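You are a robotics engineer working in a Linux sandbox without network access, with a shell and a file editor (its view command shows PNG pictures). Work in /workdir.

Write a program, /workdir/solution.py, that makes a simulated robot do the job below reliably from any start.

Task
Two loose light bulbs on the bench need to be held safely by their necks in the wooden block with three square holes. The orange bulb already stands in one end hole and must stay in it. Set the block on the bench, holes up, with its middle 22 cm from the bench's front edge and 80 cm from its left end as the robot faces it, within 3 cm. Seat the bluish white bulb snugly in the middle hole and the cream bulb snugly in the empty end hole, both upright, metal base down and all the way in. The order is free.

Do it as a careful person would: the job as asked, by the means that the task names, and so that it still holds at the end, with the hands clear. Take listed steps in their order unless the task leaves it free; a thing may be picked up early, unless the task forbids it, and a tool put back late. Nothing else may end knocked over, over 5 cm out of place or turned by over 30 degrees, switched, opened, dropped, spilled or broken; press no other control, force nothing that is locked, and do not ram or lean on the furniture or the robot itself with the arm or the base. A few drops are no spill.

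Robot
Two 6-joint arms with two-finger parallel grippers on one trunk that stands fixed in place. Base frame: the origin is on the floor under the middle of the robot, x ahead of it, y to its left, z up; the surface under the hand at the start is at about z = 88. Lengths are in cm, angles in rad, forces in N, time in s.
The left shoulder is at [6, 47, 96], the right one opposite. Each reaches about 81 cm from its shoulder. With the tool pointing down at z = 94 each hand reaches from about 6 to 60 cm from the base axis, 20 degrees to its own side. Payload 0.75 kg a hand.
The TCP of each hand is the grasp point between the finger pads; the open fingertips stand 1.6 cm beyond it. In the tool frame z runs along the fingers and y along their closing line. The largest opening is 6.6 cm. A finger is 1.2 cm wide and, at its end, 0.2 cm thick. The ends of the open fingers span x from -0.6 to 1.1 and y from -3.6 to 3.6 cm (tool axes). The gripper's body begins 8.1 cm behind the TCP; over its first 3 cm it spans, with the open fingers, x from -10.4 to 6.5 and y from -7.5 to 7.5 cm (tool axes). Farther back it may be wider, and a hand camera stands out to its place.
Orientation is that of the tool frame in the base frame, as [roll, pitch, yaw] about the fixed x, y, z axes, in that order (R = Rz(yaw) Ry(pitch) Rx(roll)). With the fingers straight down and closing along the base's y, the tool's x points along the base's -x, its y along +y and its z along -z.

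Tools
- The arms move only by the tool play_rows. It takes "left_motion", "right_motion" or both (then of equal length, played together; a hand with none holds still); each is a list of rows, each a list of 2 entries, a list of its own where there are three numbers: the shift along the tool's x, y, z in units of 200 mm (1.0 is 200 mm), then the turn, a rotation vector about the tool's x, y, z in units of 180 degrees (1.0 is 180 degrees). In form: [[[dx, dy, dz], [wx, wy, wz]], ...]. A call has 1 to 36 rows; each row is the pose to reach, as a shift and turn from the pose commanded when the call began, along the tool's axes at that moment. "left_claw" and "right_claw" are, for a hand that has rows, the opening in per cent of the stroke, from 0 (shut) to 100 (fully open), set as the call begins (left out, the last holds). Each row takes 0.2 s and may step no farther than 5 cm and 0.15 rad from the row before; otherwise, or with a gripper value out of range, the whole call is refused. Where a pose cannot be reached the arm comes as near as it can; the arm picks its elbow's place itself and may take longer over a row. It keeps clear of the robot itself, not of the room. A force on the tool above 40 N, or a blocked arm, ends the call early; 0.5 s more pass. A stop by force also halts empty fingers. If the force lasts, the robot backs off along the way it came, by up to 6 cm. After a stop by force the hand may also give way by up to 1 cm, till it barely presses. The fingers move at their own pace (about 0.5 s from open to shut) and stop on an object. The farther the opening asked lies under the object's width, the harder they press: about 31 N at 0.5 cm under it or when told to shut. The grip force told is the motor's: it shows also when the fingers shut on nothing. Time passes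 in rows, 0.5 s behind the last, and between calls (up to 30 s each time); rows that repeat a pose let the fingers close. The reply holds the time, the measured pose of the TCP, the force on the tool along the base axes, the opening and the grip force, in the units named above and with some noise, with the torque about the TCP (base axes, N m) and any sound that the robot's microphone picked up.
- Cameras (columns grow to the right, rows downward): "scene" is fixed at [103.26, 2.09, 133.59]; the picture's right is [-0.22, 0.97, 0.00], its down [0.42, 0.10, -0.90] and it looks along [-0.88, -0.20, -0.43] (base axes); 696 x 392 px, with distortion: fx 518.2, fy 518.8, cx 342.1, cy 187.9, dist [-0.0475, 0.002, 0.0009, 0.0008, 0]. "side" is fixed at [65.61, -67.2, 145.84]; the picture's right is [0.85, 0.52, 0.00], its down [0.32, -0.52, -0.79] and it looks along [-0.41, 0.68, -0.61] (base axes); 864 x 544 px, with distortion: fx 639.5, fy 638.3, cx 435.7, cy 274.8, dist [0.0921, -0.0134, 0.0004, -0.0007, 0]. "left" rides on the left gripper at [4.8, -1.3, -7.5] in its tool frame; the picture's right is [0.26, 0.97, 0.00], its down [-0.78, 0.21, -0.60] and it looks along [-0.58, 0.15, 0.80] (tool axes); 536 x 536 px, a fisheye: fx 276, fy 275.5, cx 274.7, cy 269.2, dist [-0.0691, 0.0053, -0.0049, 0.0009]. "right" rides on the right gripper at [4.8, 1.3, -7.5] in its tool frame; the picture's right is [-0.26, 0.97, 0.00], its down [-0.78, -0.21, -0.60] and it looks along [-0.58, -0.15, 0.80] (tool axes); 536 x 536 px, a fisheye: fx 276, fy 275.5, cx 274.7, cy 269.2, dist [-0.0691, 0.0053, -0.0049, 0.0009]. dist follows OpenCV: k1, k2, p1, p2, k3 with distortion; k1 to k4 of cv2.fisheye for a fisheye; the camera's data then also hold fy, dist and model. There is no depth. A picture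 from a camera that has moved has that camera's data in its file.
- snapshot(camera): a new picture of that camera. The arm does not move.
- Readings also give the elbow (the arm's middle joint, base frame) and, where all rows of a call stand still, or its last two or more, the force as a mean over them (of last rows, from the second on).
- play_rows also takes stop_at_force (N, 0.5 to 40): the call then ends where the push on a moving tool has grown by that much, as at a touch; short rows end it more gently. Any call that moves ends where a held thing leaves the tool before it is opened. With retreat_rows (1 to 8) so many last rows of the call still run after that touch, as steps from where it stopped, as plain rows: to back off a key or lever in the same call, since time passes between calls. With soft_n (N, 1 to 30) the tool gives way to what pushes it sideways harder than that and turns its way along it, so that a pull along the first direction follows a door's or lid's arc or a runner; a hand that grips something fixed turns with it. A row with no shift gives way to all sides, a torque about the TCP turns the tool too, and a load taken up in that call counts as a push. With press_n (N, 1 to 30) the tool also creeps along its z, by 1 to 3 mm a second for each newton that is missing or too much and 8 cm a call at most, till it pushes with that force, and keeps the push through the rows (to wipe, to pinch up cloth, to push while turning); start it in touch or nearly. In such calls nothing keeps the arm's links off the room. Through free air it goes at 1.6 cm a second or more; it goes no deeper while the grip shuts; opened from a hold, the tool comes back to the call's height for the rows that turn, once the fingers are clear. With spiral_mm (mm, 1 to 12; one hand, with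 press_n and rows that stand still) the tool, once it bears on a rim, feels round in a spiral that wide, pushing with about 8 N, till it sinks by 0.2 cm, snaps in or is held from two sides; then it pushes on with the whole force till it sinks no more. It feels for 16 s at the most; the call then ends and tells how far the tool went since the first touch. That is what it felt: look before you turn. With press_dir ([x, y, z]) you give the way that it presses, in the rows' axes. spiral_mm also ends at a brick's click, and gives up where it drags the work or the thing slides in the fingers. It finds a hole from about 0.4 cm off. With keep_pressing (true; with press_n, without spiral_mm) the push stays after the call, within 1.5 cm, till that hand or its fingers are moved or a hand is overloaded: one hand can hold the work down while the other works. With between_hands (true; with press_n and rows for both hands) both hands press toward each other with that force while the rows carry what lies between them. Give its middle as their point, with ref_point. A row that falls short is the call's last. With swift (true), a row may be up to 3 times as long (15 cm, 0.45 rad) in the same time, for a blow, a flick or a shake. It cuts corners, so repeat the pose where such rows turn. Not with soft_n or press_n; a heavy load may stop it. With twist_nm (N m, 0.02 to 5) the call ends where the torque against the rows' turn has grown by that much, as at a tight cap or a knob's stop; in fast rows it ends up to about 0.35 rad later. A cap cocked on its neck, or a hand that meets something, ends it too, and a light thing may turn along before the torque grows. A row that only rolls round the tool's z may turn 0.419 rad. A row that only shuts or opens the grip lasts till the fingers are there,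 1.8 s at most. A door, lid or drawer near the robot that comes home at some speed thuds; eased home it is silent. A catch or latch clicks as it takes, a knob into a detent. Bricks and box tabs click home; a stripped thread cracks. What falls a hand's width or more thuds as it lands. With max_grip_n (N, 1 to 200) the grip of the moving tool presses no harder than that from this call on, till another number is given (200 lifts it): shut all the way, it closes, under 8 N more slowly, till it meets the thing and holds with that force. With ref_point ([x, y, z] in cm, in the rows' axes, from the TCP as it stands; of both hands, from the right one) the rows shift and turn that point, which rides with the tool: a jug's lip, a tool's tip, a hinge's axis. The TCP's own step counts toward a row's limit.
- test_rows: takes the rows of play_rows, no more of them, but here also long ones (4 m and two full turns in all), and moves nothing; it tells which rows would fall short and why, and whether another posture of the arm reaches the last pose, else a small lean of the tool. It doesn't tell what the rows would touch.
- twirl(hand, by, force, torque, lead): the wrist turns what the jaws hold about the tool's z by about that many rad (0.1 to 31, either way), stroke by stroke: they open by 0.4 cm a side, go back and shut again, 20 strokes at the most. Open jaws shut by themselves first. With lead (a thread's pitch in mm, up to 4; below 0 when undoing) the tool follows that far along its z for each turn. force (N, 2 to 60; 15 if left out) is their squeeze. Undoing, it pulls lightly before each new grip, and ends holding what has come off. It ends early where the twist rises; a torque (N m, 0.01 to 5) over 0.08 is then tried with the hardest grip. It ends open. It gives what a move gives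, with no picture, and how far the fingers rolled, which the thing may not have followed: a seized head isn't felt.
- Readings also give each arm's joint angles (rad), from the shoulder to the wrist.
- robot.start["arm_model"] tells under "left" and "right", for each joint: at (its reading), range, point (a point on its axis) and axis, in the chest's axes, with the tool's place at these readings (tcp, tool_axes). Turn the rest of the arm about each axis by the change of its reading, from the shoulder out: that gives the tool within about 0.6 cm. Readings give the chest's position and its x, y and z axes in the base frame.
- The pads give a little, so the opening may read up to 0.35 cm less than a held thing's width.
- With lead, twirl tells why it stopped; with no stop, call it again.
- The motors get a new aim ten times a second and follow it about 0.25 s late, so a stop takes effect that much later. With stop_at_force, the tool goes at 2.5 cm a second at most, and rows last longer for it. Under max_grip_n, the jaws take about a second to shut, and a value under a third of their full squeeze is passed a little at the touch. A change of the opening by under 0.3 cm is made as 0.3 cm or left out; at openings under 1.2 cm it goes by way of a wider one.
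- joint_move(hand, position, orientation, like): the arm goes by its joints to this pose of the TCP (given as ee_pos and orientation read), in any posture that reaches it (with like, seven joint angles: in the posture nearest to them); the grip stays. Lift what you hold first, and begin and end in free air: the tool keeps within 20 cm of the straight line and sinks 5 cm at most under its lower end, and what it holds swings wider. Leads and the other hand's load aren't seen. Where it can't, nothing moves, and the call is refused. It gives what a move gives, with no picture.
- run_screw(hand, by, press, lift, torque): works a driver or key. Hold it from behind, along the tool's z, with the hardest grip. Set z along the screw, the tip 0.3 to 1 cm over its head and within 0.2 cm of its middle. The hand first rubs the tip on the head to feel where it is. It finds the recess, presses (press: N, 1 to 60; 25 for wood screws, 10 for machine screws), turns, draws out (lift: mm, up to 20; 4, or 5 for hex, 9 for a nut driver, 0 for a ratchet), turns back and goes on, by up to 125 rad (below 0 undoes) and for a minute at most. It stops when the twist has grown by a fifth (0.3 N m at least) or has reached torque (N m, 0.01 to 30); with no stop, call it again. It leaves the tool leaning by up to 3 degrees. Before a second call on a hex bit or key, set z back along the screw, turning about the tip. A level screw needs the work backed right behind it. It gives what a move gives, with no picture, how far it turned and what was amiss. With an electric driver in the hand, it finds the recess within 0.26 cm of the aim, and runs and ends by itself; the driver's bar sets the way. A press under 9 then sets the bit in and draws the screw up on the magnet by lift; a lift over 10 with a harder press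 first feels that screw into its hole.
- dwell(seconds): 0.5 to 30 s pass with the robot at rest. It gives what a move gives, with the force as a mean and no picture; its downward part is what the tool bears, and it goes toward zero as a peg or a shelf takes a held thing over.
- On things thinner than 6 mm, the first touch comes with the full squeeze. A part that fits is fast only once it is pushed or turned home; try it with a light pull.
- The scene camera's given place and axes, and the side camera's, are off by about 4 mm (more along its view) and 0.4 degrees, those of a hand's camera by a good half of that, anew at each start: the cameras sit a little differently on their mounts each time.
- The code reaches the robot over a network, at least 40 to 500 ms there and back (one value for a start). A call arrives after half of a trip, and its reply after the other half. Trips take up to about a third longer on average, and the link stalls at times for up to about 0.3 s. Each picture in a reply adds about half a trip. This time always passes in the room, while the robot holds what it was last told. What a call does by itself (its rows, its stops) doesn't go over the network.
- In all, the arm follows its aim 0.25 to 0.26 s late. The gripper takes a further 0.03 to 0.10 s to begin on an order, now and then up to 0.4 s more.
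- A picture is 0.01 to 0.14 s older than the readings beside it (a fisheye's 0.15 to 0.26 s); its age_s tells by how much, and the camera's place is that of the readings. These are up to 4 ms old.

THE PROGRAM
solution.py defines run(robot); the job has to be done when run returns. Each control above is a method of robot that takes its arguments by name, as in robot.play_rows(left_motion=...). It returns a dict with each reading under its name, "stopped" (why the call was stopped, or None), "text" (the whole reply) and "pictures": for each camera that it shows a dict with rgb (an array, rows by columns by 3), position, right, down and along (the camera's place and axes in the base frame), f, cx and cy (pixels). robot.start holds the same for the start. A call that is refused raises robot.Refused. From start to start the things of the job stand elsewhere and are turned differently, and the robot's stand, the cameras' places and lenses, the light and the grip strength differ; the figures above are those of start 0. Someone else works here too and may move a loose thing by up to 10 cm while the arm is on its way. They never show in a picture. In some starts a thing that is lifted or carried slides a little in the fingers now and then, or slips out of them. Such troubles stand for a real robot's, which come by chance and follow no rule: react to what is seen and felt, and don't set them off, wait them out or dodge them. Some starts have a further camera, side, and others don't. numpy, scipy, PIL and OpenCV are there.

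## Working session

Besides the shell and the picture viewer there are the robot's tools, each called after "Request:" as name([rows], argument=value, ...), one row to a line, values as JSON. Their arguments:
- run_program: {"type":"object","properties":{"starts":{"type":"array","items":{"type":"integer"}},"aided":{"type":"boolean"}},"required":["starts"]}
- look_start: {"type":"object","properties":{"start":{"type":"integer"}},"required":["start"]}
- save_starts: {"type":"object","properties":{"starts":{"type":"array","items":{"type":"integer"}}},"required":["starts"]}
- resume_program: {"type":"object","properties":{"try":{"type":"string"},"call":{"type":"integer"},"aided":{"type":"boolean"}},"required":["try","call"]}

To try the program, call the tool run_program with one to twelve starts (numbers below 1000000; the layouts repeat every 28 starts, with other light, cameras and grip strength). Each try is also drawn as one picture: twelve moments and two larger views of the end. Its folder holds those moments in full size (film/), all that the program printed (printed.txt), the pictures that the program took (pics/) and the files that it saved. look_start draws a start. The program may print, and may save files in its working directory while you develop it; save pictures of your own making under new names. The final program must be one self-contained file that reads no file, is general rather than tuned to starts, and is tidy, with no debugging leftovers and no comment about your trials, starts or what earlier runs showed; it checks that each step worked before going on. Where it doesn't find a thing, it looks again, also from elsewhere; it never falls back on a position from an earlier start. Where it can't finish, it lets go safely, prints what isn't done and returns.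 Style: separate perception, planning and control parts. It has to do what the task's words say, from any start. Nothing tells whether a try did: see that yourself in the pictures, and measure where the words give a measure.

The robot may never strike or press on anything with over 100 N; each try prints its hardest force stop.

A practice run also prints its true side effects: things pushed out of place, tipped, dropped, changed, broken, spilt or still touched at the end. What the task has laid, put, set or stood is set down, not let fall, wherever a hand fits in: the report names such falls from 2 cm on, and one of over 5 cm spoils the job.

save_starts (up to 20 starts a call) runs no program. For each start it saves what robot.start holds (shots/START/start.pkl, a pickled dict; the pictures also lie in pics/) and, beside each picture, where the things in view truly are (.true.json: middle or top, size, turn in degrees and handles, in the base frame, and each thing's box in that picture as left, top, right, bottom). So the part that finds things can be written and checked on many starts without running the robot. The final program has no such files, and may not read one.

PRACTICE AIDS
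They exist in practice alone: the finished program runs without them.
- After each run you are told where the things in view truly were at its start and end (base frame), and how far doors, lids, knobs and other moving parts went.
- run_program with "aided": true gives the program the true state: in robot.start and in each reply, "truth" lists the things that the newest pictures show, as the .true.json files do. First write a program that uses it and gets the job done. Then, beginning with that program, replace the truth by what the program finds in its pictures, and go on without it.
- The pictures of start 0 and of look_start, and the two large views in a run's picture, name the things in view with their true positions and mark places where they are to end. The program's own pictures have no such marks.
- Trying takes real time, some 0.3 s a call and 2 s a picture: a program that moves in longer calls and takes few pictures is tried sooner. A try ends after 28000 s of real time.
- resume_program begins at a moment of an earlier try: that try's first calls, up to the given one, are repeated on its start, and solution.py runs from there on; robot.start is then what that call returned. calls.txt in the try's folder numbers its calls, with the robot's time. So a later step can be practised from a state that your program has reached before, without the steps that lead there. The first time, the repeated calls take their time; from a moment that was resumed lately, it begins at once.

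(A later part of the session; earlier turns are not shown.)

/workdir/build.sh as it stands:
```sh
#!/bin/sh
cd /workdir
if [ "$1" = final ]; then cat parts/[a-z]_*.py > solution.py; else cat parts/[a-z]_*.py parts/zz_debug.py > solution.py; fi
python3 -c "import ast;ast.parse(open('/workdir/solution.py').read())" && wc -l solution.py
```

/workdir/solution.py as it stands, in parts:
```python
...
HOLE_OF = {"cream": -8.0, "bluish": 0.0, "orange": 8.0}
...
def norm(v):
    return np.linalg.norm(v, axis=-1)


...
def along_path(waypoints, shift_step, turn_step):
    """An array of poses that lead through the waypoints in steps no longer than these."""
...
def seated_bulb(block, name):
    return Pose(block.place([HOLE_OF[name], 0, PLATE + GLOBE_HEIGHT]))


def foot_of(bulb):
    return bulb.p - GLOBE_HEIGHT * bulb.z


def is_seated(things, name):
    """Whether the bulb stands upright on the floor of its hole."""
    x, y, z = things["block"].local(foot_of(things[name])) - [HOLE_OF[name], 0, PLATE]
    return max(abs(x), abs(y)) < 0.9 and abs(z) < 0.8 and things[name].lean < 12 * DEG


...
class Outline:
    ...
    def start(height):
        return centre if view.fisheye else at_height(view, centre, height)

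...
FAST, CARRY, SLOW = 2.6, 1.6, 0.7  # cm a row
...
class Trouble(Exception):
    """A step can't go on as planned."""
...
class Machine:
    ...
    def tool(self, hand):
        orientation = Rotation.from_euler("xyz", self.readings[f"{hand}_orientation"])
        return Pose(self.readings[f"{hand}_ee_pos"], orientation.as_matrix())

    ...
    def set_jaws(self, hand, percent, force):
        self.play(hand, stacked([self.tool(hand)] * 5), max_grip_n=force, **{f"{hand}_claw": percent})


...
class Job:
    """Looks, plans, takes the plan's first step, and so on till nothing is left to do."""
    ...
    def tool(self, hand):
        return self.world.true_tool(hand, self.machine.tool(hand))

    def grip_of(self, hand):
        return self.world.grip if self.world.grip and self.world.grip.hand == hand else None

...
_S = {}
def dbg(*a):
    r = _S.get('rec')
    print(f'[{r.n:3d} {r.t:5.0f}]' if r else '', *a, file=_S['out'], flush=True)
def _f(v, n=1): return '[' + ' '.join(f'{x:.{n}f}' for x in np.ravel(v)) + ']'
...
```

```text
truly, at the start (base frame, cm): bulb holding block middle [50.1, -13.5, 89.4], turned 90.0 degrees; repair bench top top [68.0, -10.0, 88.0], turned -90.0 degrees; daylight bulb middle [37.5, 8.3, 93.3], turned 23.0 degrees; middle bulb block hole top [50.1, -13.5, 88.5], turned 90.0 degrees; warm white bulb middle [40.8, -27.3, 93.3], turned -154.0 degrees; right bulb block hole top [50.1, -21.5, 88.5], turned 90.0 degrees; amber bulb middle [50.1, -5.5, 93.8], turned 90.0 degrees; battery drawer middle [46.9, -10.0, 75.7], slid to 0.0 (shut 0.0, open 36.0); cartridge fuse middle [64.0, 7.8, 89.0], turned 78.0 degrees; cartridge fuse middle [65.0, -2.2, 89.0], turned 98.0 degrees; cable lug middle [65.0, -18.6, 88.6], turned 99.0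 degrees; voltage test pen middle [63.5, 24.1, 88.8], turned -90.0 degrees
truly, at the end (base frame, cm): bulb holding block middle [52.5, -0.2, 89.4], turned 92.0 degrees; repair bench top top [68.0, -10.0, 88.0], turned -90.0 degrees; daylight bulb middle [52.5, -0.1, 93.8], turned 25.0 degrees; middle bulb block hole top [52.5, -0.2, 88.5], turned 92.0 degrees; warm white bulb middle [52.5, -8.2, 93.8], turned -104.0 degrees; right bulb block hole top [52.7, -8.2, 88.5], turned 92.0 degrees; penlight cell middle [45.0, 56.0, 88.6], turned 170.0 degrees; remote battery bay spring contact middle [46.6, 63.0, 90.8], slid to -0.0 (shut 0.0, open 0.8); guest room remote middle [49.0, 63.0, 89.2], turned -90.0 degrees; guest room smoke alarm test key middle [63.5, 50.0, 91.1], slid to -0.0 (shut 0.0, open 0.3); guest room remote power key middle [55.8, 63.0, 89.9], slid to -0.0 (shut 0.0, open 0.3); hand tool drawer middle [46.9, 46.0, 75.7], slid to 0.0 (shut 0.0, open 36.0); voltage test pen switch middle [63.5, 29.0, 89.9], turned to -20.0 degrees (shut -20.0, open 20.0); sponge middle [41.0, 74.5, 89.6]; smoke alarm battery bay spring contact middle [68.2, 47.5, 92.1], slid to -0.0 (shut 0.0, open 0.6); remote tester switch middle [52.2, 72.5, 91.9], turned to -20.0 degrees (shut -20.0, open 20.0)
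truly, parts that move: battery drawer slides from 0 (shut) to 360 (open) mm: 0 at the start, 0 to 0 on the way, 0 at the end; left hinge screw head turns from 0 (shut) to 360 (open) degrees: 0 at the start, 0 to 0 on the way, 0 at the end; voltage test pen switch turns from -20 (shut) to 20 (open) degrees: -20 at the start, -20 to -20 on the way, -20 at the end; remote battery bay spring contact slides from 0 (shut) to 8 (open) mm: -0 at the start, -0 to -0 on the way, -0 at the end; hand tool drawer slides from 0 (shut) to 360 (open) mm: 0 at the start, 0 to 0 on the way, 0 at the end; guest room remote power key slides from 0 (shut) to 3 (open) mm: -0 at the start, -0 to -0 on the way, -0 at the end; guest room smoke alarm test key slides from 0 (shut) to 3 (open) mm: -0 at the start, -0 to -0 on the way, -0 at the end; remote tester switch turns from -20 (shut) to 20 (open) degrees: -20 at the start, -20 to -20 on the way, -20 at the end
Done: the bulbs are seated and the block is at its place.

start 47: the program ran to its end; ended at 211 s after 133 calls; force stops 0; side effects: none; picture: runs/019_start47/film.png
truly, at the start (base frame, cm): bulb holding block middle [45.9, -19.0, 89.4], turned 90.0 degrees; repair bench top top [68.0, -10.0, 88.0], turned -90.0 degrees; daylight bulb middle [41.5, 1.7, 93.3], turned 69.0 degrees; middle bulb block hole top [45.9, -19.0, 88.5], turned 90.0 degrees; warm white bulb middle [33.5, -27.8, 93.3], turned 72.0 degrees; right bulb block hole top [45.9, -27.0, 88.5], turned 90.0 degrees; amber bulb middle [45.9, -11.0, 93.8], turned 90.0 degrees; cartridge fuse middle [60.1, 5.0, 89.0], turned 78.0 degrees; cartridge fuse middle [61.1, -5.0, 89.0], turned 98.0 degrees; battery drawer middle [46.9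, -10.0, 75.7], slid to 0.0 (shut 0.0, open 36.0); cable lug middle [61.1, -21.4, 88.6], turned 99.0 degrees; voltage test pen middle [59.6, 21.3, 88.8], turned -90.0 degrees; cable lug middle [65.6, -20.2, 88.6], turned 92.0 degrees; fuse tester switch middle [68.6, -5.5, 91.5], turned to -20.0 degrees (shut -20.0, open 20.0)
truly, at the end (base frame, cm): bulb holding block middle [52.2, 0.3, 89.4], turned 90.0 degrees; repair bench top top [68.0, -10.0, 88.0], turned -90.0 degrees; daylight bulb middle [52.2, 0.3, 93.8], turned 105.0 degrees; middle bulb block hole top [52.2, 0.3, 88.5], turned 90.0 degrees; warm white bulb middle [52.2, -7.8, 93.8], turned 120.0 degrees; right bulb block hole top [52.2, -7.7, 88.5], turned 90.0 degrees; penlight cell middle [45.0, 56.0, 88.6], turned 170.0 degrees; remote battery bay spring contact middle [46.6, 63.0, 90.8], slid to -0.0 (shut 0.0, open 0.8); guest room remote middle [49.0, 63.0, 89.2], turned -90.0 degrees; guest room remote power key middle [55.8, 63.0, 89.9], slid to -0.0 (shut 0.0, open 0.3); hand tool drawer middle [46.9, 46.0, 75.7], slid to 0.0 (shut 0.0, open 36.0); sponge middle [41.0, 74.5, 89.6]; remote tester switch middle [52.2, 72.5, 91.9], turned to -20.0 degrees (shut -20.0, open 20.0); sleeved wire splice middle [67.5, -42.0, 88.3], turned 85.0 degrees; cable lug middle [61.1, -21.4, 88.6], turned 99.0 degrees; amber bulb middle [52.2, 8.3, 93.8], turned 90.0 degrees
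truly, parts that move: battery drawer slides from 0 (shut) to 360 (open) mm: 0 at the start, 0 to 0 on the way, 0 at the end; fuse tester switch turns from -20 (shut) to 20 (open) degrees: -20 at the start, -20 to -20 on the way, -20 at the end; left hinge screw slides from 0 (shut) to 16 (open) mm: 0 at the start, 0 to 0 on the way, 0 at the end; fuse tester clips spring contact slides from 0 (shut) to 7 (open) mm: -0 at the start, -0 to -0 on the way, -0 at the end; voltage test pen switch turns from -20 (shut) to 20 (open) degrees: -20 at the start, -20 to -20 on the way, -20 at the end; hand tool drawer slides from 0 (shut) to 360 (open) mm: 0 at the start, 0 to 0 on the way, 0 at the end; remote battery bay spring contact slides from 0 (shut) to 8 (open) mm: -0 at the start, -0 to -0 on the way, -0 at the end; remote tester switch turns from -20 (shut) to 20 (open) degrees: -20 at the start, -20 to -20 on the way, -20 at the end
Done: the bulbs are seated and the block is at its place.

start 48: the program ran to its end; ended at 299 s after 149 calls; force stops 0; side effects: none; picture: runs/019_start48/film.png
truly, at the start (base frame, cm): bulb holding block middle [49.1, -2.1, 89.4], turned 90.0 degrees; repair bench top top [68.0, 0.0, 88.0], turned -90.0 degrees; daylight bulb middle [45.5, 15.2, 93.3], turned 70.0 degrees; middle bulb block hole top [49.1, -2.1, 88.5], turned 90.0 degrees; warm white bulb middle [42.4, -18.8, 93.3], turned 78.0 degrees; right bulb block hole top [49.1, -10.1, 88.5], turned 90.0 degrees; amber bulb middle [49.1, 5.9, 93.8], turned 90.0 degrees; battery drawer middle [46.9, 0.0, 75.7], slid to 0.0 (shut 0.0, open 36.0); cable lug middle [65.0, -8.1, 88.6], turned 99.0 degrees; cartridge fuse middle [64.0, 18.3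, 89.0], turned 78.0 degrees; cartridge fuse middle [65.0, 8.3, 89.0], turned 98.0 degrees; sleeved wire splice middle [67.5, -32.0, 88.3], turned 85.0 degrees; cable lug middle [69.5, -6.9, 88.6], turned 92.0 degrees
truly, at the end (base frame, cm): bulb holding block middle [51.8, 10.9, 89.4], turned 75.0 degrees; repair bench top top [68.0, 0.0, 88.0], turned -90.0 degrees; daylight bulb middle [51.9, 10.7, 93.8], turned 62.0 degrees; middle bulb block hole top [51.8, 10.9, 88.5], turned 75.0 degrees; warm white bulb middle [50.0, 3.1, 93.8], turned 142.0 degrees; right bulb block hole top [49.8, 3.1, 88.5], turned 75.0 degrees; left hinge screw head middle [34.0, -70.5, 93.5], turned to 0.0 degrees (shut 0.0, open 360.0); left hinge screw middle [34.0, -70.5, 92.2], slid to 0.0 (shut 0.0, open 1.6); amber bulb middle [53.8, 18.6, 93.8], turned 75.0 degrees; voltage test pen switch middle [63.5, 39.5, 89.9], turned to -20.0 degrees (shut -20.0, open 20.0); voltage test pen middle [63.5, 34.6, 88.8], turned -90.0 degrees; middle hinge screw head middle [34.0, -76.0, 93.5], turned to 0.0 degrees (shut 0.0, open 360.0); dead battery tub middle [59.7, -61.5, 91.8], turned 90.0 degrees; middle hinge screw middle [34.0, -76.0, 92.2], slid to 0.0 (shut 0.0, open 1.6); terminal drawer middle [46.9, -56.0, 75.7], slid to 0.0 (shut 0.0, open 36.0); sleeved wire splice middle [67.5, -32.0, 88.3], turned 85.0 degrees
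truly, parts that move: battery drawer slides from 0 (shut) to 360 (open) mm: 0 at the start, 0 to 0 on the way, 0 at the end; left hinge screw head turns from 0 (shut) to 360 (open) degrees: 0 at the start, 0 to 0 on the way, 0 at the end; left hinge screw slides from 0 (shut) to 16 (open) mm: 0 at the start, 0 to 0 on the way, 0 at the end; middle hinge screw head turns from 0 (shut) to 360 (open) degrees: 0 at the start, 0 to 0 on the way, 0 at the end; middle hinge screw slides from 0 (shut) to 16 (open) mm: 0 at the start, 0 to 0 on the way, 0 at the end; terminal drawer slides from 0 (shut) to 360 (open) mm: 0 at the start, 0 to 0 on the way, 0 at the end; fuse tester switch turns from -20 (shut) to 20 (open) degrees: -20 at the start, -20 to -20 on the way, -20 at the end; voltage test pen switch turns from -20 (shut) to 20 (open) degrees: -20 at the start, -20 to -20 on the way, -20 at the end
Planning anew: not seen where expected: cream.
Done: the bulbs are seated and the block is at its place.

start 49: the program ran to its end; ended at 400 s after 153 calls; force stops 0; side effects: none; picture: runs/019_start49/film.png
truly, at the start (base frame, cm): bulb holding block middle [56.8, -6.7, 89.4], turned 90.0 degrees; repair bench top top [68.0, 0.0, 88.0], turned -90.0 degrees; daylight bulb middle [35.2, 15.1, 93.3], turned 75.0 degrees; middle bulb block hole top [56.8, -6.7, 88.5], turned 90.0 degrees; warm white bulb middle [35.8, -11.3, 93.3], turned 97.0 degrees; right bulb block hole top [56.8, -14.7, 88.5], turned 90.0 degrees; amber bulb middle [56.8, 1.3, 93.8], turned 90.0 degrees; battery drawer middle [46.9, 0.0, 75.7], slid to 0.0 (shut 0.0, open 36.0); cartridge fuse middle [65.0, 9.0, 89.0], turned 98.0 degrees; cartridge fuse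 middle [64.0, 19.0, 89.0], turned 78.0 degrees; cable lug middle [65.0, -7.4, 88.6], turned 99.0 degrees
truly, at the end (base frame, cm): bulb holding block middle [52.3, 8.8, 89.4], turned 75.0 degrees; repair bench top top [68.0, 0.0, 88.0], turned -90.0 degrees; daylight bulb middle [52.4, 8.7, 93.8], turned 144.0 degrees; middle bulb block hole top [52.3, 8.8, 88.5], turned 75.0 degrees; warm white bulb middle [50.2, 1.2, 93.8], turned 76.0 degrees; right bulb block hole top [50.1, 1.0, 88.5], turned 75.0 degrees; left hinge screw head middle [34.0, -70.5, 93.5], turned to 0.0 degrees (shut 0.0, open 360.0); left hinge screw middle [34.0, -70.5, 92.2], slid to 0.0 (shut 0.0, open 1.6); penlight cell middle [45.0, 66.0, 88.6], turned 170.0 degrees; voltage test pen switch middle [63.5, 40.2, 89.9], turned to -20.0 degrees (shut -20.0, open 20.0); amber bulb middle [54.4, 16.5, 93.8], turned 75.0 degrees; voltage test pen middle [63.5, 35.3, 88.8], turned -90.0 degrees; middle hinge screw head middle [34.0, -76.0, 93.5], turned to 0.0 degrees (shut 0.0, open 360.0); dead battery tub middle [59.7, -61.5, 91.8], turned 90.0 degrees; remote battery bay spring contact middle [46.5, 73.0, 90.8], slid to -0.0 (shut 0.0, open 0.8); middle hinge screw middle [34.0, -76.0, 92.2], slid to 0.0 (shut 0.0, open 1.6)
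truly, parts that move: battery drawer slides from 0 (shut) to 360 (open) mm: 0 at the start, 0 to 0 on the way, 0 at the end; left hinge screw head turns from 0 (shut) to 360 (open) degrees: 0 at the start, 0 to 0 on the way, 0 at the end; left hinge screw slides from 0 (shut) to 16 (open) mm: 0 at the start, 0 to 0 on the way, 0 at the end; middle hinge screw slides from 0 (shut) to 16 (open) mm: 0 at the start, 0 to 0 on the way, 0 at the end; terminal drawer slides from 0 (shut) to 360 (open) mm: 0 at the start, 0 to 0 on the way, 0 at the end; remote battery bay spring contact slides from 0 (shut) to 8 (open) mm: -0 at the start, -0 to -0 on the way, -0 at the end; hand tool drawer slides from 0 (shut) to 360 (open) mm: 0 at the start, 0 to 0 on the way, 0 at the end; voltage test pen switch turns from -20 (shut) to 20 (open) degrees: -20 at the start, -20 to -20 on the way, -20 at the end
Planning anew: not seen where expected: bluish.
Done: the bulbs are seated and the block is at its place.

start 50: the program ran to its end; ended at 285 s after 143 calls; force stops 0; side effects: none; picture: runs/019_start50/film.png
truly, at the start (base frame, cm): bulb holding block middle [53.3, -4.4, 89.4], turned 90.0 degrees; repair bench top top [63.0, -5.0, 88.0], turned -90.0 degrees; daylight bulb middle [31.8, 19.8, 93.3], turned -29.0 degrees; middle bulb block hole top [53.3, -4.4, 88.5], turned 90.0 degrees; warm white bulb middle [46.5, -21.9, 93.3], turned -71.0 degrees; right bulb block hole top [53.3, -12.4, 88.5], turned 90.0 degrees; amber bulb middle [53.3, 3.6, 93.8], turned 90.0 degrees; battery drawer middle [41.9, -5.0, 75.7], slid to 0.0 (shut 0.0, open 36.0); cartridge fuse middle [62.7, 10.0, 89.0], turned 78.0 degrees; cable lug middle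 [63.7, -16.4, 88.6], turned 99.0 degrees; cartridge fuse middle [63.7, 0.0, 89.0], turned 98.0 degrees; voltage test pen middle [62.2, 26.3, 88.8], turned -90.0 degrees; voltage test pen switch middle [62.2, 31.2, 89.9], turned to -20.0 degrees (shut -20.0, open 20.0)
truly, at the end (base frame, cm): bulb holding block middle [47.3, 4.7, 89.4], turned 90.0 degrees; repair bench top top [63.0, -5.0, 88.0], turned -90.0 degrees; daylight bulb middle [47.4, 4.6, 93.8], turned -11.0 degrees; middle bulb block hole top [47.3, 4.7, 88.5], turned 90.0 degrees; warm white bulb middle [47.4, -3.2, 93.8], turned -13.0 degrees; right bulb block hole top [47.3, -3.3, 88.5], turned 90.0 degrees; penlight cell middle [40.0, 61.0, 88.6], turned 170.0 degrees; remote battery bay spring contact middle [41.6, 68.0, 90.8], slid to -0.0 (shut 0.0, open 0.8); guest room smoke alarm test key middle [58.5, 55.0, 91.1], slid to -0.0 (shut 0.0, open 0.3); guest room remote middle [44.0, 68.0, 89.2], turned -90.0 degrees; amber bulb middle [47.3, 12.7, 93.8], turned 90.0 degrees; smoke alarm battery bay spring contact middle [63.2, 52.5, 92.1], slid to -0.0 (shut 0.0, open 0.6); voltage test pen switch middle [62.2, 31.2, 89.9], turned to -20.0 degrees (shut -20.0, open 20.0); guest room remote power key middle [50.8, 68.0, 89.9], slid to -0.0 (shut 0.0, open 0.3); hand tool drawer middle [41.9, 51.0, 75.7], slid to 0.0 (shut 0.0, open 36.0); sleeved wire splice middle [62.5, -37.0, 88.3], turned 85.0 degrees
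truly, parts that move: battery drawer slides from 0 (shut) to 360 (open) mm: 0 at the start, 0 to 0 on the way, 0 at the end; voltage test pen switch turns from -20 (shut) to 20 (open) degrees: -20 at the start, -20 to -20 on the way, -20 at the end; left hinge screw head turns from 0 (shut) to 360 (open) degrees: 0 at the start, 0 to 0 on the way, 0 at the end; left hinge screw slides from 0 (shut) to 16 (open) mm: 0 at the start, 0 to 0 on the way, 0 at the end; terminal drawer slides from 0 (shut) to 360 (open) mm: 0 at the start, 0 to 0 on the way, 0 at the end; middle hinge screw head turns from 0 (shut) to 360 (open) degrees: 0 at the start, 0 to 0 on the way, 0 at the end; middle hinge screw slides from 0 (shut) to 16 (open) mm: 0 at the start, 0 to 0 on the way, 0 at the end; remote battery bay spring contact slides from 0 (shut) to 8 (open) mm: -0 at the start, -0 to -0 on the way, -0 at the end
Planning anew: not seen where expected: cream.
Done: the bulbs are seated and the block is at its place.
```

```bash
cd /workdir; python3 summ.py '019_*'; cp -r parts parts_v4; cat runs/019_start36/printed.txt | head; ls runs/019_start36
```

```text
019_start36 t0 goal[0.2, 0.3] yaw90 z[93.8, 93.8, 93.8] hi[5, 4] LPL!LPDC
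      75 T elsewhere than planned for: cream
019_start40 t0 goal[0.0, -0.7] yaw90 z[93.8, 93.8, 93.8] hi[4, 4] LPLPDC
019_start41 t0 goal[0.1, 0.0] yaw89 z[93.8, 93.8, 93.8] hi[5, 4] DLPLPC
019_start42 t0 goal[-0.1, -0.5] yaw90 z[93.8, 93.8, 93.8] hi[5, 4] LPLPDC
019_start43 t0 goal[0.1, 0.0] yaw90 z[93.8, 93.8, 93.8] hi[5, 4] LPLPDC
019_start44 t0 goal[0.1, 0.6] yaw75 z[93.8, 93.8, 93.8] hi[4, 5] LPL!LPDC
      73 T not seen where expected: cream
019_start45 t0 goal[-0.1, 0.5] yaw90 z[93.8, 93.8, 93.8] hi[4, 4] LPLPLPDC
019_start46 t0 goal[0.5, -0.2] yaw92 z[93.8, 93.8, 93.8] hi[4, 4] LPLPDC
019_start47 t0 goal[0.2, 0.3] yaw90 z[93.8, 93.8, 93.8] hi[4, 4] LPLPDC
019_start48 t0 goal[-0.2, 0.9] yaw75 z[93.8, 93.8, 93.8] hi[4, 5] L!LPDLPC
      27 T not seen where expected: cream
019_start49 t0 goal[0.3, -1.2] yaw75 z[93.8, 93.8, 93.8] hi[4, 4] L!LPDLPC
      28 T not seen where expected: bluish
019_start50 t0 goal[0.3, -0.3] yaw90 z[93.8, 93.8, 93.8] hi[4, 5] L!LPDLPC
      24 T not seen where expected: cream
Planning anew: elsewhere than planned for: cream.
Done: the bulbs are seated and the block is at its place.
calls.txt
film
film.png
log.pkl
log.txt
pics
printed.txt
solution.py
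states.pkl
```

View /workdir/runs/019_start49/film.png

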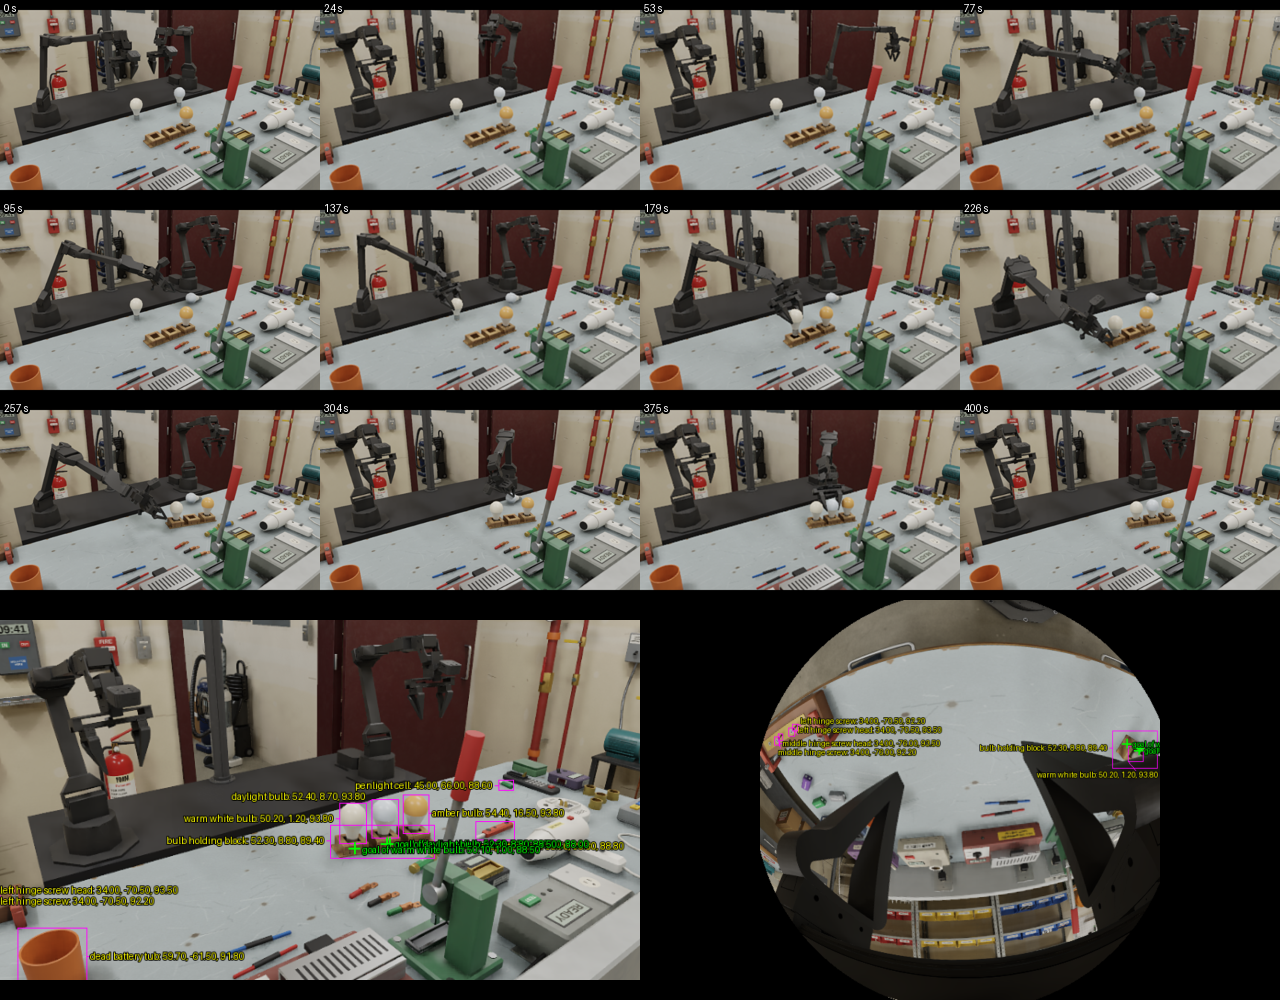

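```bash
cd /workdir; for s in 44 48 49 50; do echo == $s; grep -B7 -A6 TROUBLE runs/019_start$s/log.txt | cut -c1-210; done
```

```text
== 44
[ 68   122] PLAN 0.5s right cream c2.4 take [36.0 -13.1 95.8] az72 tilt35 to [52.5 -19.7 96.3] | right block c2.9 take [52.5 -20.9 90.8] az90 tilt51 to [52.2 5.3 88.0]
[ 68   122] LIFT_BULB
[ 68   122] TAKE
[ 70   129]    moved right [34.7 -17.2 104.5] az76 tilt36 miss[0.14 0.14 -0.12] F[-8 -7 -2]
[ 71   129]   look right 7.7s bl[52.6 -11.7 89.4]y90e[0.2 -0.1 0.0]+0 cr?[36.0 -13.3 93.3]e[-6.5 13.6 2.9]L78  J[1.9 0.2 -0.2 -3.6 -2.1 -3.5] flex[-0.1 -0.0 0.1]
[ 72   129]   look right 7.9s bl[52.6 -11.7 89.4]y90e[0.2 -0.1 0.0]+0 cr?[36.0 -13.3 93.3]e[-6.5 13.6 2.9]L78  J[1.9 0.2 -0.2 -3.6 -2.1 -3.4] flex[-0.1 -0.0 0.2]
[ 73   129]   look scene 6.5s bl[52.6 -11.7 89.4]y90e[0.2 -0.1 0.0]+0 or[52.5 -3.7 93.8]e[0.1 -0.1 0.0] bl[52.6 -11.7 93.8]e[0.3 -0.2 0.0] cr[42.6 -27.2 90.3]l78e[0.1 -0.3 -0.1]L78 
[ 73   129] TROUBLE not seen where expected: cream
[ 73   129] RECOVER
[ 74   129]   look scene 1.2s bl[52.6 -11.7 89.4]y90e[0.2 -0.1 0.0]+0 or[52.5 -3.7 93.8]e[0.1 -0.1 0.0] bl[52.6 -11.7 93.8]e[0.3 -0.2 0.0] cr[42.6 -27.2 90.3]l78e[0.1 -0.3 -0.1]L78 
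[ 75   129]   look side 1.2s bl[52.6 -11.7 89.4]y90e[0.2 -0.1 0.0]+0 or[52.5 -3.7 93.8]e[0.1 -0.1 0.0] bl[52.6 -11.7 93.8]e[0.3 -0.2 0.0] cr[42.7 -27.1 90.3]l78e[0.2 -0.2 -0.1]L78 
[ 75   129] PLAN 0.8s right cream c2.5 take [41.6 -24.8 90.6] az-64 tilt33 to [52.6 -19.7 96.3] | right block c2.9 take [52.6 -20.9 90.8] az90 tilt51 to [52.2 5.4 88.0]
[ 75   129] LIFT_BULB
[ 75   129] TAKE
== 48
[ 17    44] TAKE
[ 21    57]    moved right [38.7 -20.3 104.2] az18 tilt35 miss[0.03 -0.17 -0.03] F[-6 -3 -0]
[ 22    57]   look right 1.0s bl[49.2 -2.3 89.4]y90e[0.1 -0.2 0.0]+0 cr[42.5 -19.0 93.3]e[0.1 -0.2 0.0]  J[-0.1 0.4 -0.3 0.2 -0.3 -2.8] flex[-0.1 -0.1 0.1]
[ 24    61]    moved right [39.1 -20.0 101.3] az17 tilt35 miss[0.00 0.02 0.07] F[2 0 6]
[ 25    61]   look right 4.3s bl[49.2 -2.3 89.4]y90e[0.1 -0.2 0.0]-0 cr?[42.5 -19.0 93.3]e[8.8 -11.4 2.9]L78  J[-0.1 0.4 -0.3 0.3 -0.3 -2.9] flex[-0.1 -0.1 0.1]
[ 26    61]   look right 4.5s bl[49.2 -2.3 89.4]y90e[0.1 -0.2 0.0]-0 cr?[42.5 -19.0 93.3]e[8.8 -11.4 2.9]L78  J[-0.1 0.4 -0.2 0.4 -0.2 -3.0] flex[-0.1 -0.1 0.1]
[ 27    61]   look scene 5.2s bl[49.1 -2.3 89.4]y90e[0.0 -0.2 0.0]+0 or[49.1 5.7 93.8]e[0.0 -0.2 0.0] bl[45.5 15.0 93.3]e[-0.0 -0.2 0.0] cr[33.4 -7.8 90.3]l78e[-0.3 -0.2 -0.1]L78 
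[ 27    61] TROUBLE not seen where expected: cream
[ 27    61] RECOVER
[ 28    61]   look scene 0.9s bl[49.1 -2.3 89.4]y90e[0.0 -0.2 0.0]+0 or[49.1 5.7 93.8]e[0.0 -0.2 0.0] bl[45.5 15.0 93.3]e[-0.0 -0.2 0.0] cr[33.3 -7.8 90.3]l78e[-0.4 -0.2 -0.1]L78 
[ 29    61]   look side 1.0s bl[49.1 -2.3 89.4]y90e[0.0 -0.2 0.0]+0 or[49.1 5.7 93.8]e[0.0 -0.2 0.0] bl[45.5 15.0 93.3]e[-0.0 -0.2 0.0] cr[33.6 -7.8 90.3]l78e[-0.1 -0.2 -0.1]L78 
[ 29    61] PLAN 0.9s right cream c2.4 take [35.2 -9.9 90.6] az127 tilt33 to [49.1 -10.3 96.3] | right block c3.3 take [49.2 -11.5 90.8] az90 tilt51 to [52.1 10.7 88.0] | left bluish c4.1 take [45.7 15.0 95.8] 
[ 29    61] LIFT_BULB
[ 29    61] TAKE
== 49
[ 17    54] TAKE
[ 22    77]    moved right [34.5 9.9 103.9] az78 tilt55 miss[0.03 -0.18 0.05] F[9 15 0]
[ 23    77]   look right 0.3s bl[35.6 15.1 93.3]e[0.4 -0.0 0.0]  J[0.2 -0.1 -0.1 -0.7 -0.4 -1.7] flex[0.0 0.0 -0.1]
[ 25    82]    moved right [34.5 9.7 100.2] az79 tilt55 miss[-0.04 0.01 -0.05] F[1 2 6]
[ 26    82]   look right 3.4s bl?[35.6 15.1 93.3]e[0.7 -11.1 2.9]L78  J[0.2 -0.1 -0.1 -0.7 -0.4 -1.7] flex[0.0 0.0 -0.1]
[ 27    82]   look right 3.2s bl?[35.6 15.1 93.3]e[0.7 -11.1 2.9]L78  J[0.2 -0.1 -0.1 -0.7 -0.4 -1.7] flex[0.0 0.0 -0.1]
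[ 28    82]   look scene 3.8s bl[57.0 -6.7 89.4]y90e[0.2 -0.0 0.0]-0 or[57.0 1.3 93.8]e[0.2 -0.0 0.0] bl[35.1 26.6 90.3]l78e[0.2 0.4 -0.1]L78 cr[36.1 -11.4 93.3]e[0.3 -0.1 0.0] 
[ 28    82] TROUBLE not seen where expected: bluish
[ 28    82] RECOVER
[ 29    82]   look scene 0.7s bl[57.0 -6.7 89.4]y90e[0.2 -0.0 0.0]-0 or[57.0 1.3 93.8]e[0.2 -0.0 0.0] bl[35.1 26.6 90.3]l78e[0.2 0.4 -0.1]L78 cr[36.1 -11.4 93.3]e[0.3 -0.1 0.0] 
[ 30    82]   look side 0.7s bl[57.0 -6.7 89.4]y90e[0.2 -0.0 0.0]-0 or[57.0 1.3 93.8]e[0.2 -0.0 0.0] bl[35.1 26.6 90.3]l78e[0.2 0.4 -0.1]L78 cr[36.1 -11.4 93.3]e[0.3 -0.1 0.0] 
[ 30    82] PLAN 11.6s right cream c2.5 take [36.4 -11.3 95.8] az18 tilt45 to [57.0 -14.7 96.3] | right block c3.3 take [57.0 -15.9 90.8] az90 tilt51 to [52.5 8.8 88.0] | left bluish c4.3 take [35.2 24.0 90.6] 
[ 30    82] LIFT_BULB
[ 30    82] TAKE
== 50
[ 17    41] PLAN 3.1s right cream c2.4 take [47.0 -21.9 95.8] az0 tilt45 to [53.6 -12.4 96.3] | right block c2.5 take [53.6 -13.6 90.8] az90 tilt51 to [47.5 4.7 88.0] | left bluish c4.5 take [32.3 19.7 95.8] az
[ 17    41] LIFT_BULB
[ 17    41] TAKE
[ 21    56]    moved right [42.0 -21.7 104.2] az0 tilt45 miss[0.02 -0.21 -0.10] F[-8 -8 -3]
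[ 22    56]   look right 4.6s bl[53.5 -4.5 89.4]y90e[0.2 -0.1 0.0]+0 or[53.5 3.5 93.8]e[0.2 -0.1 0.0] cr?[46.6 -22.0 93.3]e[7.4 -7.7 2.9]L78  J[0.1 -0.1 0.5 -0.8 0.8 0.8] flex[0.1 0.0 0.1]
[ 23    56]   look right 3.7s bl[53.5 -4.5 89.4]y90e[0.2 -0.1 0.0]+0 or[53.4 3.5 93.8]e[0.1 -0.1 0.0] cr?[46.6 -22.0 93.3]e[7.4 -7.7 2.9]L78  J[0.1 -0.1 0.5 -0.8 0.9 0.8] flex[0.1 0.0 0.1]
[ 24    56]   look scene 3.8s bl[53.5 -4.5 89.4]y90e[0.2 -0.1 0.0]+0 or[53.5 3.5 93.8]e[0.2 -0.1 0.0] bl[32.0 19.7 93.3]e[0.2 -0.1 0.0] cr[39.5 -14.3 90.3]l78e[0.3 0.0 -0.1]L78 
[ 24    56] TROUBLE not seen where expected: cream
[ 24    56] RECOVER
[ 25    56]   look scene 0.7s bl[53.5 -4.5 89.4]y90e[0.2 -0.1 0.0]-0 or[53.5 3.5 93.8]e[0.2 -0.1 0.0] bl[32.0 19.7 93.3]e[0.2 -0.1 0.0] cr[39.5 -14.3 90.3]l78e[0.3 0.0 -0.1]L78 
[ 26    56]   look side 1.2s bl[53.5 -4.5 89.4]y90e[0.2 -0.1 0.0]-0 or[53.5 3.5 93.8]e[0.2 -0.1 0.0] bl[32.0 19.8 93.3]e[0.2 -0.0 0.0] cr[39.3 -14.3 90.3]l78e[0.1 0.0 -0.1]L78 
[ 26    56] PLAN 2.8s right cream c2.8 take [41.1 -16.1 90.6] az134 tilt33 to [53.5 -12.5 96.3] | right block c2.5 take [53.5 -13.7 90.8] az90 tilt51 to [47.4 4.6 88.0] | left bluish c4.5 take [32.2 19.7 95.8] 
[ 26    56] LIFT_BULB
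[ 26    56] TAKE
```

```bash
cd /workdir; cat > inject_slip.py <<'EOF'

# development only: let the bulb go once, near or over the block
_move = Job.move
def _slipping(self, hand, waypoints, speed, corrections=1):
    grip = self.grip_of(hand)
    if 'rng' not in _S:
        _S['rng'] = np.random.default_rng(int(abs(self.machine.robot.start['left_ee_pos'][0]) * 1000 + abs(self.machine.robot.start['right_ee_pos'][1]) * 100))
        _S['which'] = _S['rng'].integers(2); _S['dist'] = _S['rng'].uniform(0.5, 6); _S['done'] = False
    if grip and grip.name != 'block' and speed == CARRY and not _S['done'] and sum(is_seated(self.world.things, n) for n in HOLE_OF) > _S['which']:
        poses = along_path([self.tool(hand), *waypoints], 0.3, 0.1)
        hole = seated_bulb(self.world.things['block'], grip.name).p
        near = np.nonzero(norm(foot_of(poses @ grip.in_hand)[:, :2] - hole[:2]) < _S['dist'])[0]
        if len(near):
            _S['done'] = True
            _move(self, hand, list(poses[:near[0] + 1][::-4][::-1]), speed, 0)
            dbg('INJECT slip', _S['dist'], _f(foot_of(self.world.things[grip.name]) - hole))
            self.machine.set_jaws(hand, 100, 15); self.machine.set_jaws(hand, 0, 15)
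            raise Trouble('a move was stopped (injected slip)')
    return _move(self, hand, waypoints, speed, corrections)
Job.move = _slipping
EOF
grep -h -A8 "STOPPED" runs/018_start33/log.txt | cut -c1-220 | head -30; ./build.sh; cat inject_slip.py >> solution.py
```

```text
[ 61   127]    STOPPED stopped in row 9 (right hand): the held thing left the tool; the commanded pose is now the measured one
[ 61   127] TROUBLE a move was stopped (stopped in row 9 (right hand): the held thing left the tool; the commanded pose is now the measured one)
[ 61   127] RECOVER
[ 61   127] LET_GO
[ 62   129]    jaws right 6.56 F[0 -1 -0]
[ 64   132]   look right 5.3s bl[47.6 -6.0 89.4]y89e[0.2 0.2 0.0]+0 or[47.7 2.0 93.8]e[0.2 0.2 0.0] bl[39.0 8.1 90.3]l78e[0.1 0.3 -0.1]L78  J[-0.8 -0.0 0.0 2.3 0.0 -0.2] flex[-0.0 0.0 0.1]
[ 65   132]   look scene 1.4s bl[47.6 -6.0 89.4]y89e[0.2 0.2 0.0]+0 or[47.7 2.0 93.8]e[0.2 0.2 0.0] cr[34.7 -27.4 93.3]e[0.1 0.1 0.0] bl[39.0 8.1 90.3]l78e[0.1 0.3 -0.1]L78 
[ 66   132]   look side 1.1s bl[47.6 -6.0 89.4]y89e[0.2 0.2 0.0]+0 or[47.7 2.0 93.8]e[0.2 0.2 0.0] cr[34.7 -27.3 93.3]e[0.1 0.2 0.0] bl[39.0 8.1 90.3]l78e[0.1 0.3 -0.1]L78 
[ 66   132] PLAN 1.1s right bluish c3.1 take [37.3 6.2 90.6] az48 tilt33 to [47.6 -6.0 96.3] | right cream c2.4 take [35.0 -27.3 95.8] az12 tilt35 to [47.5 -14.0 96.3]
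2141 solution.py
```

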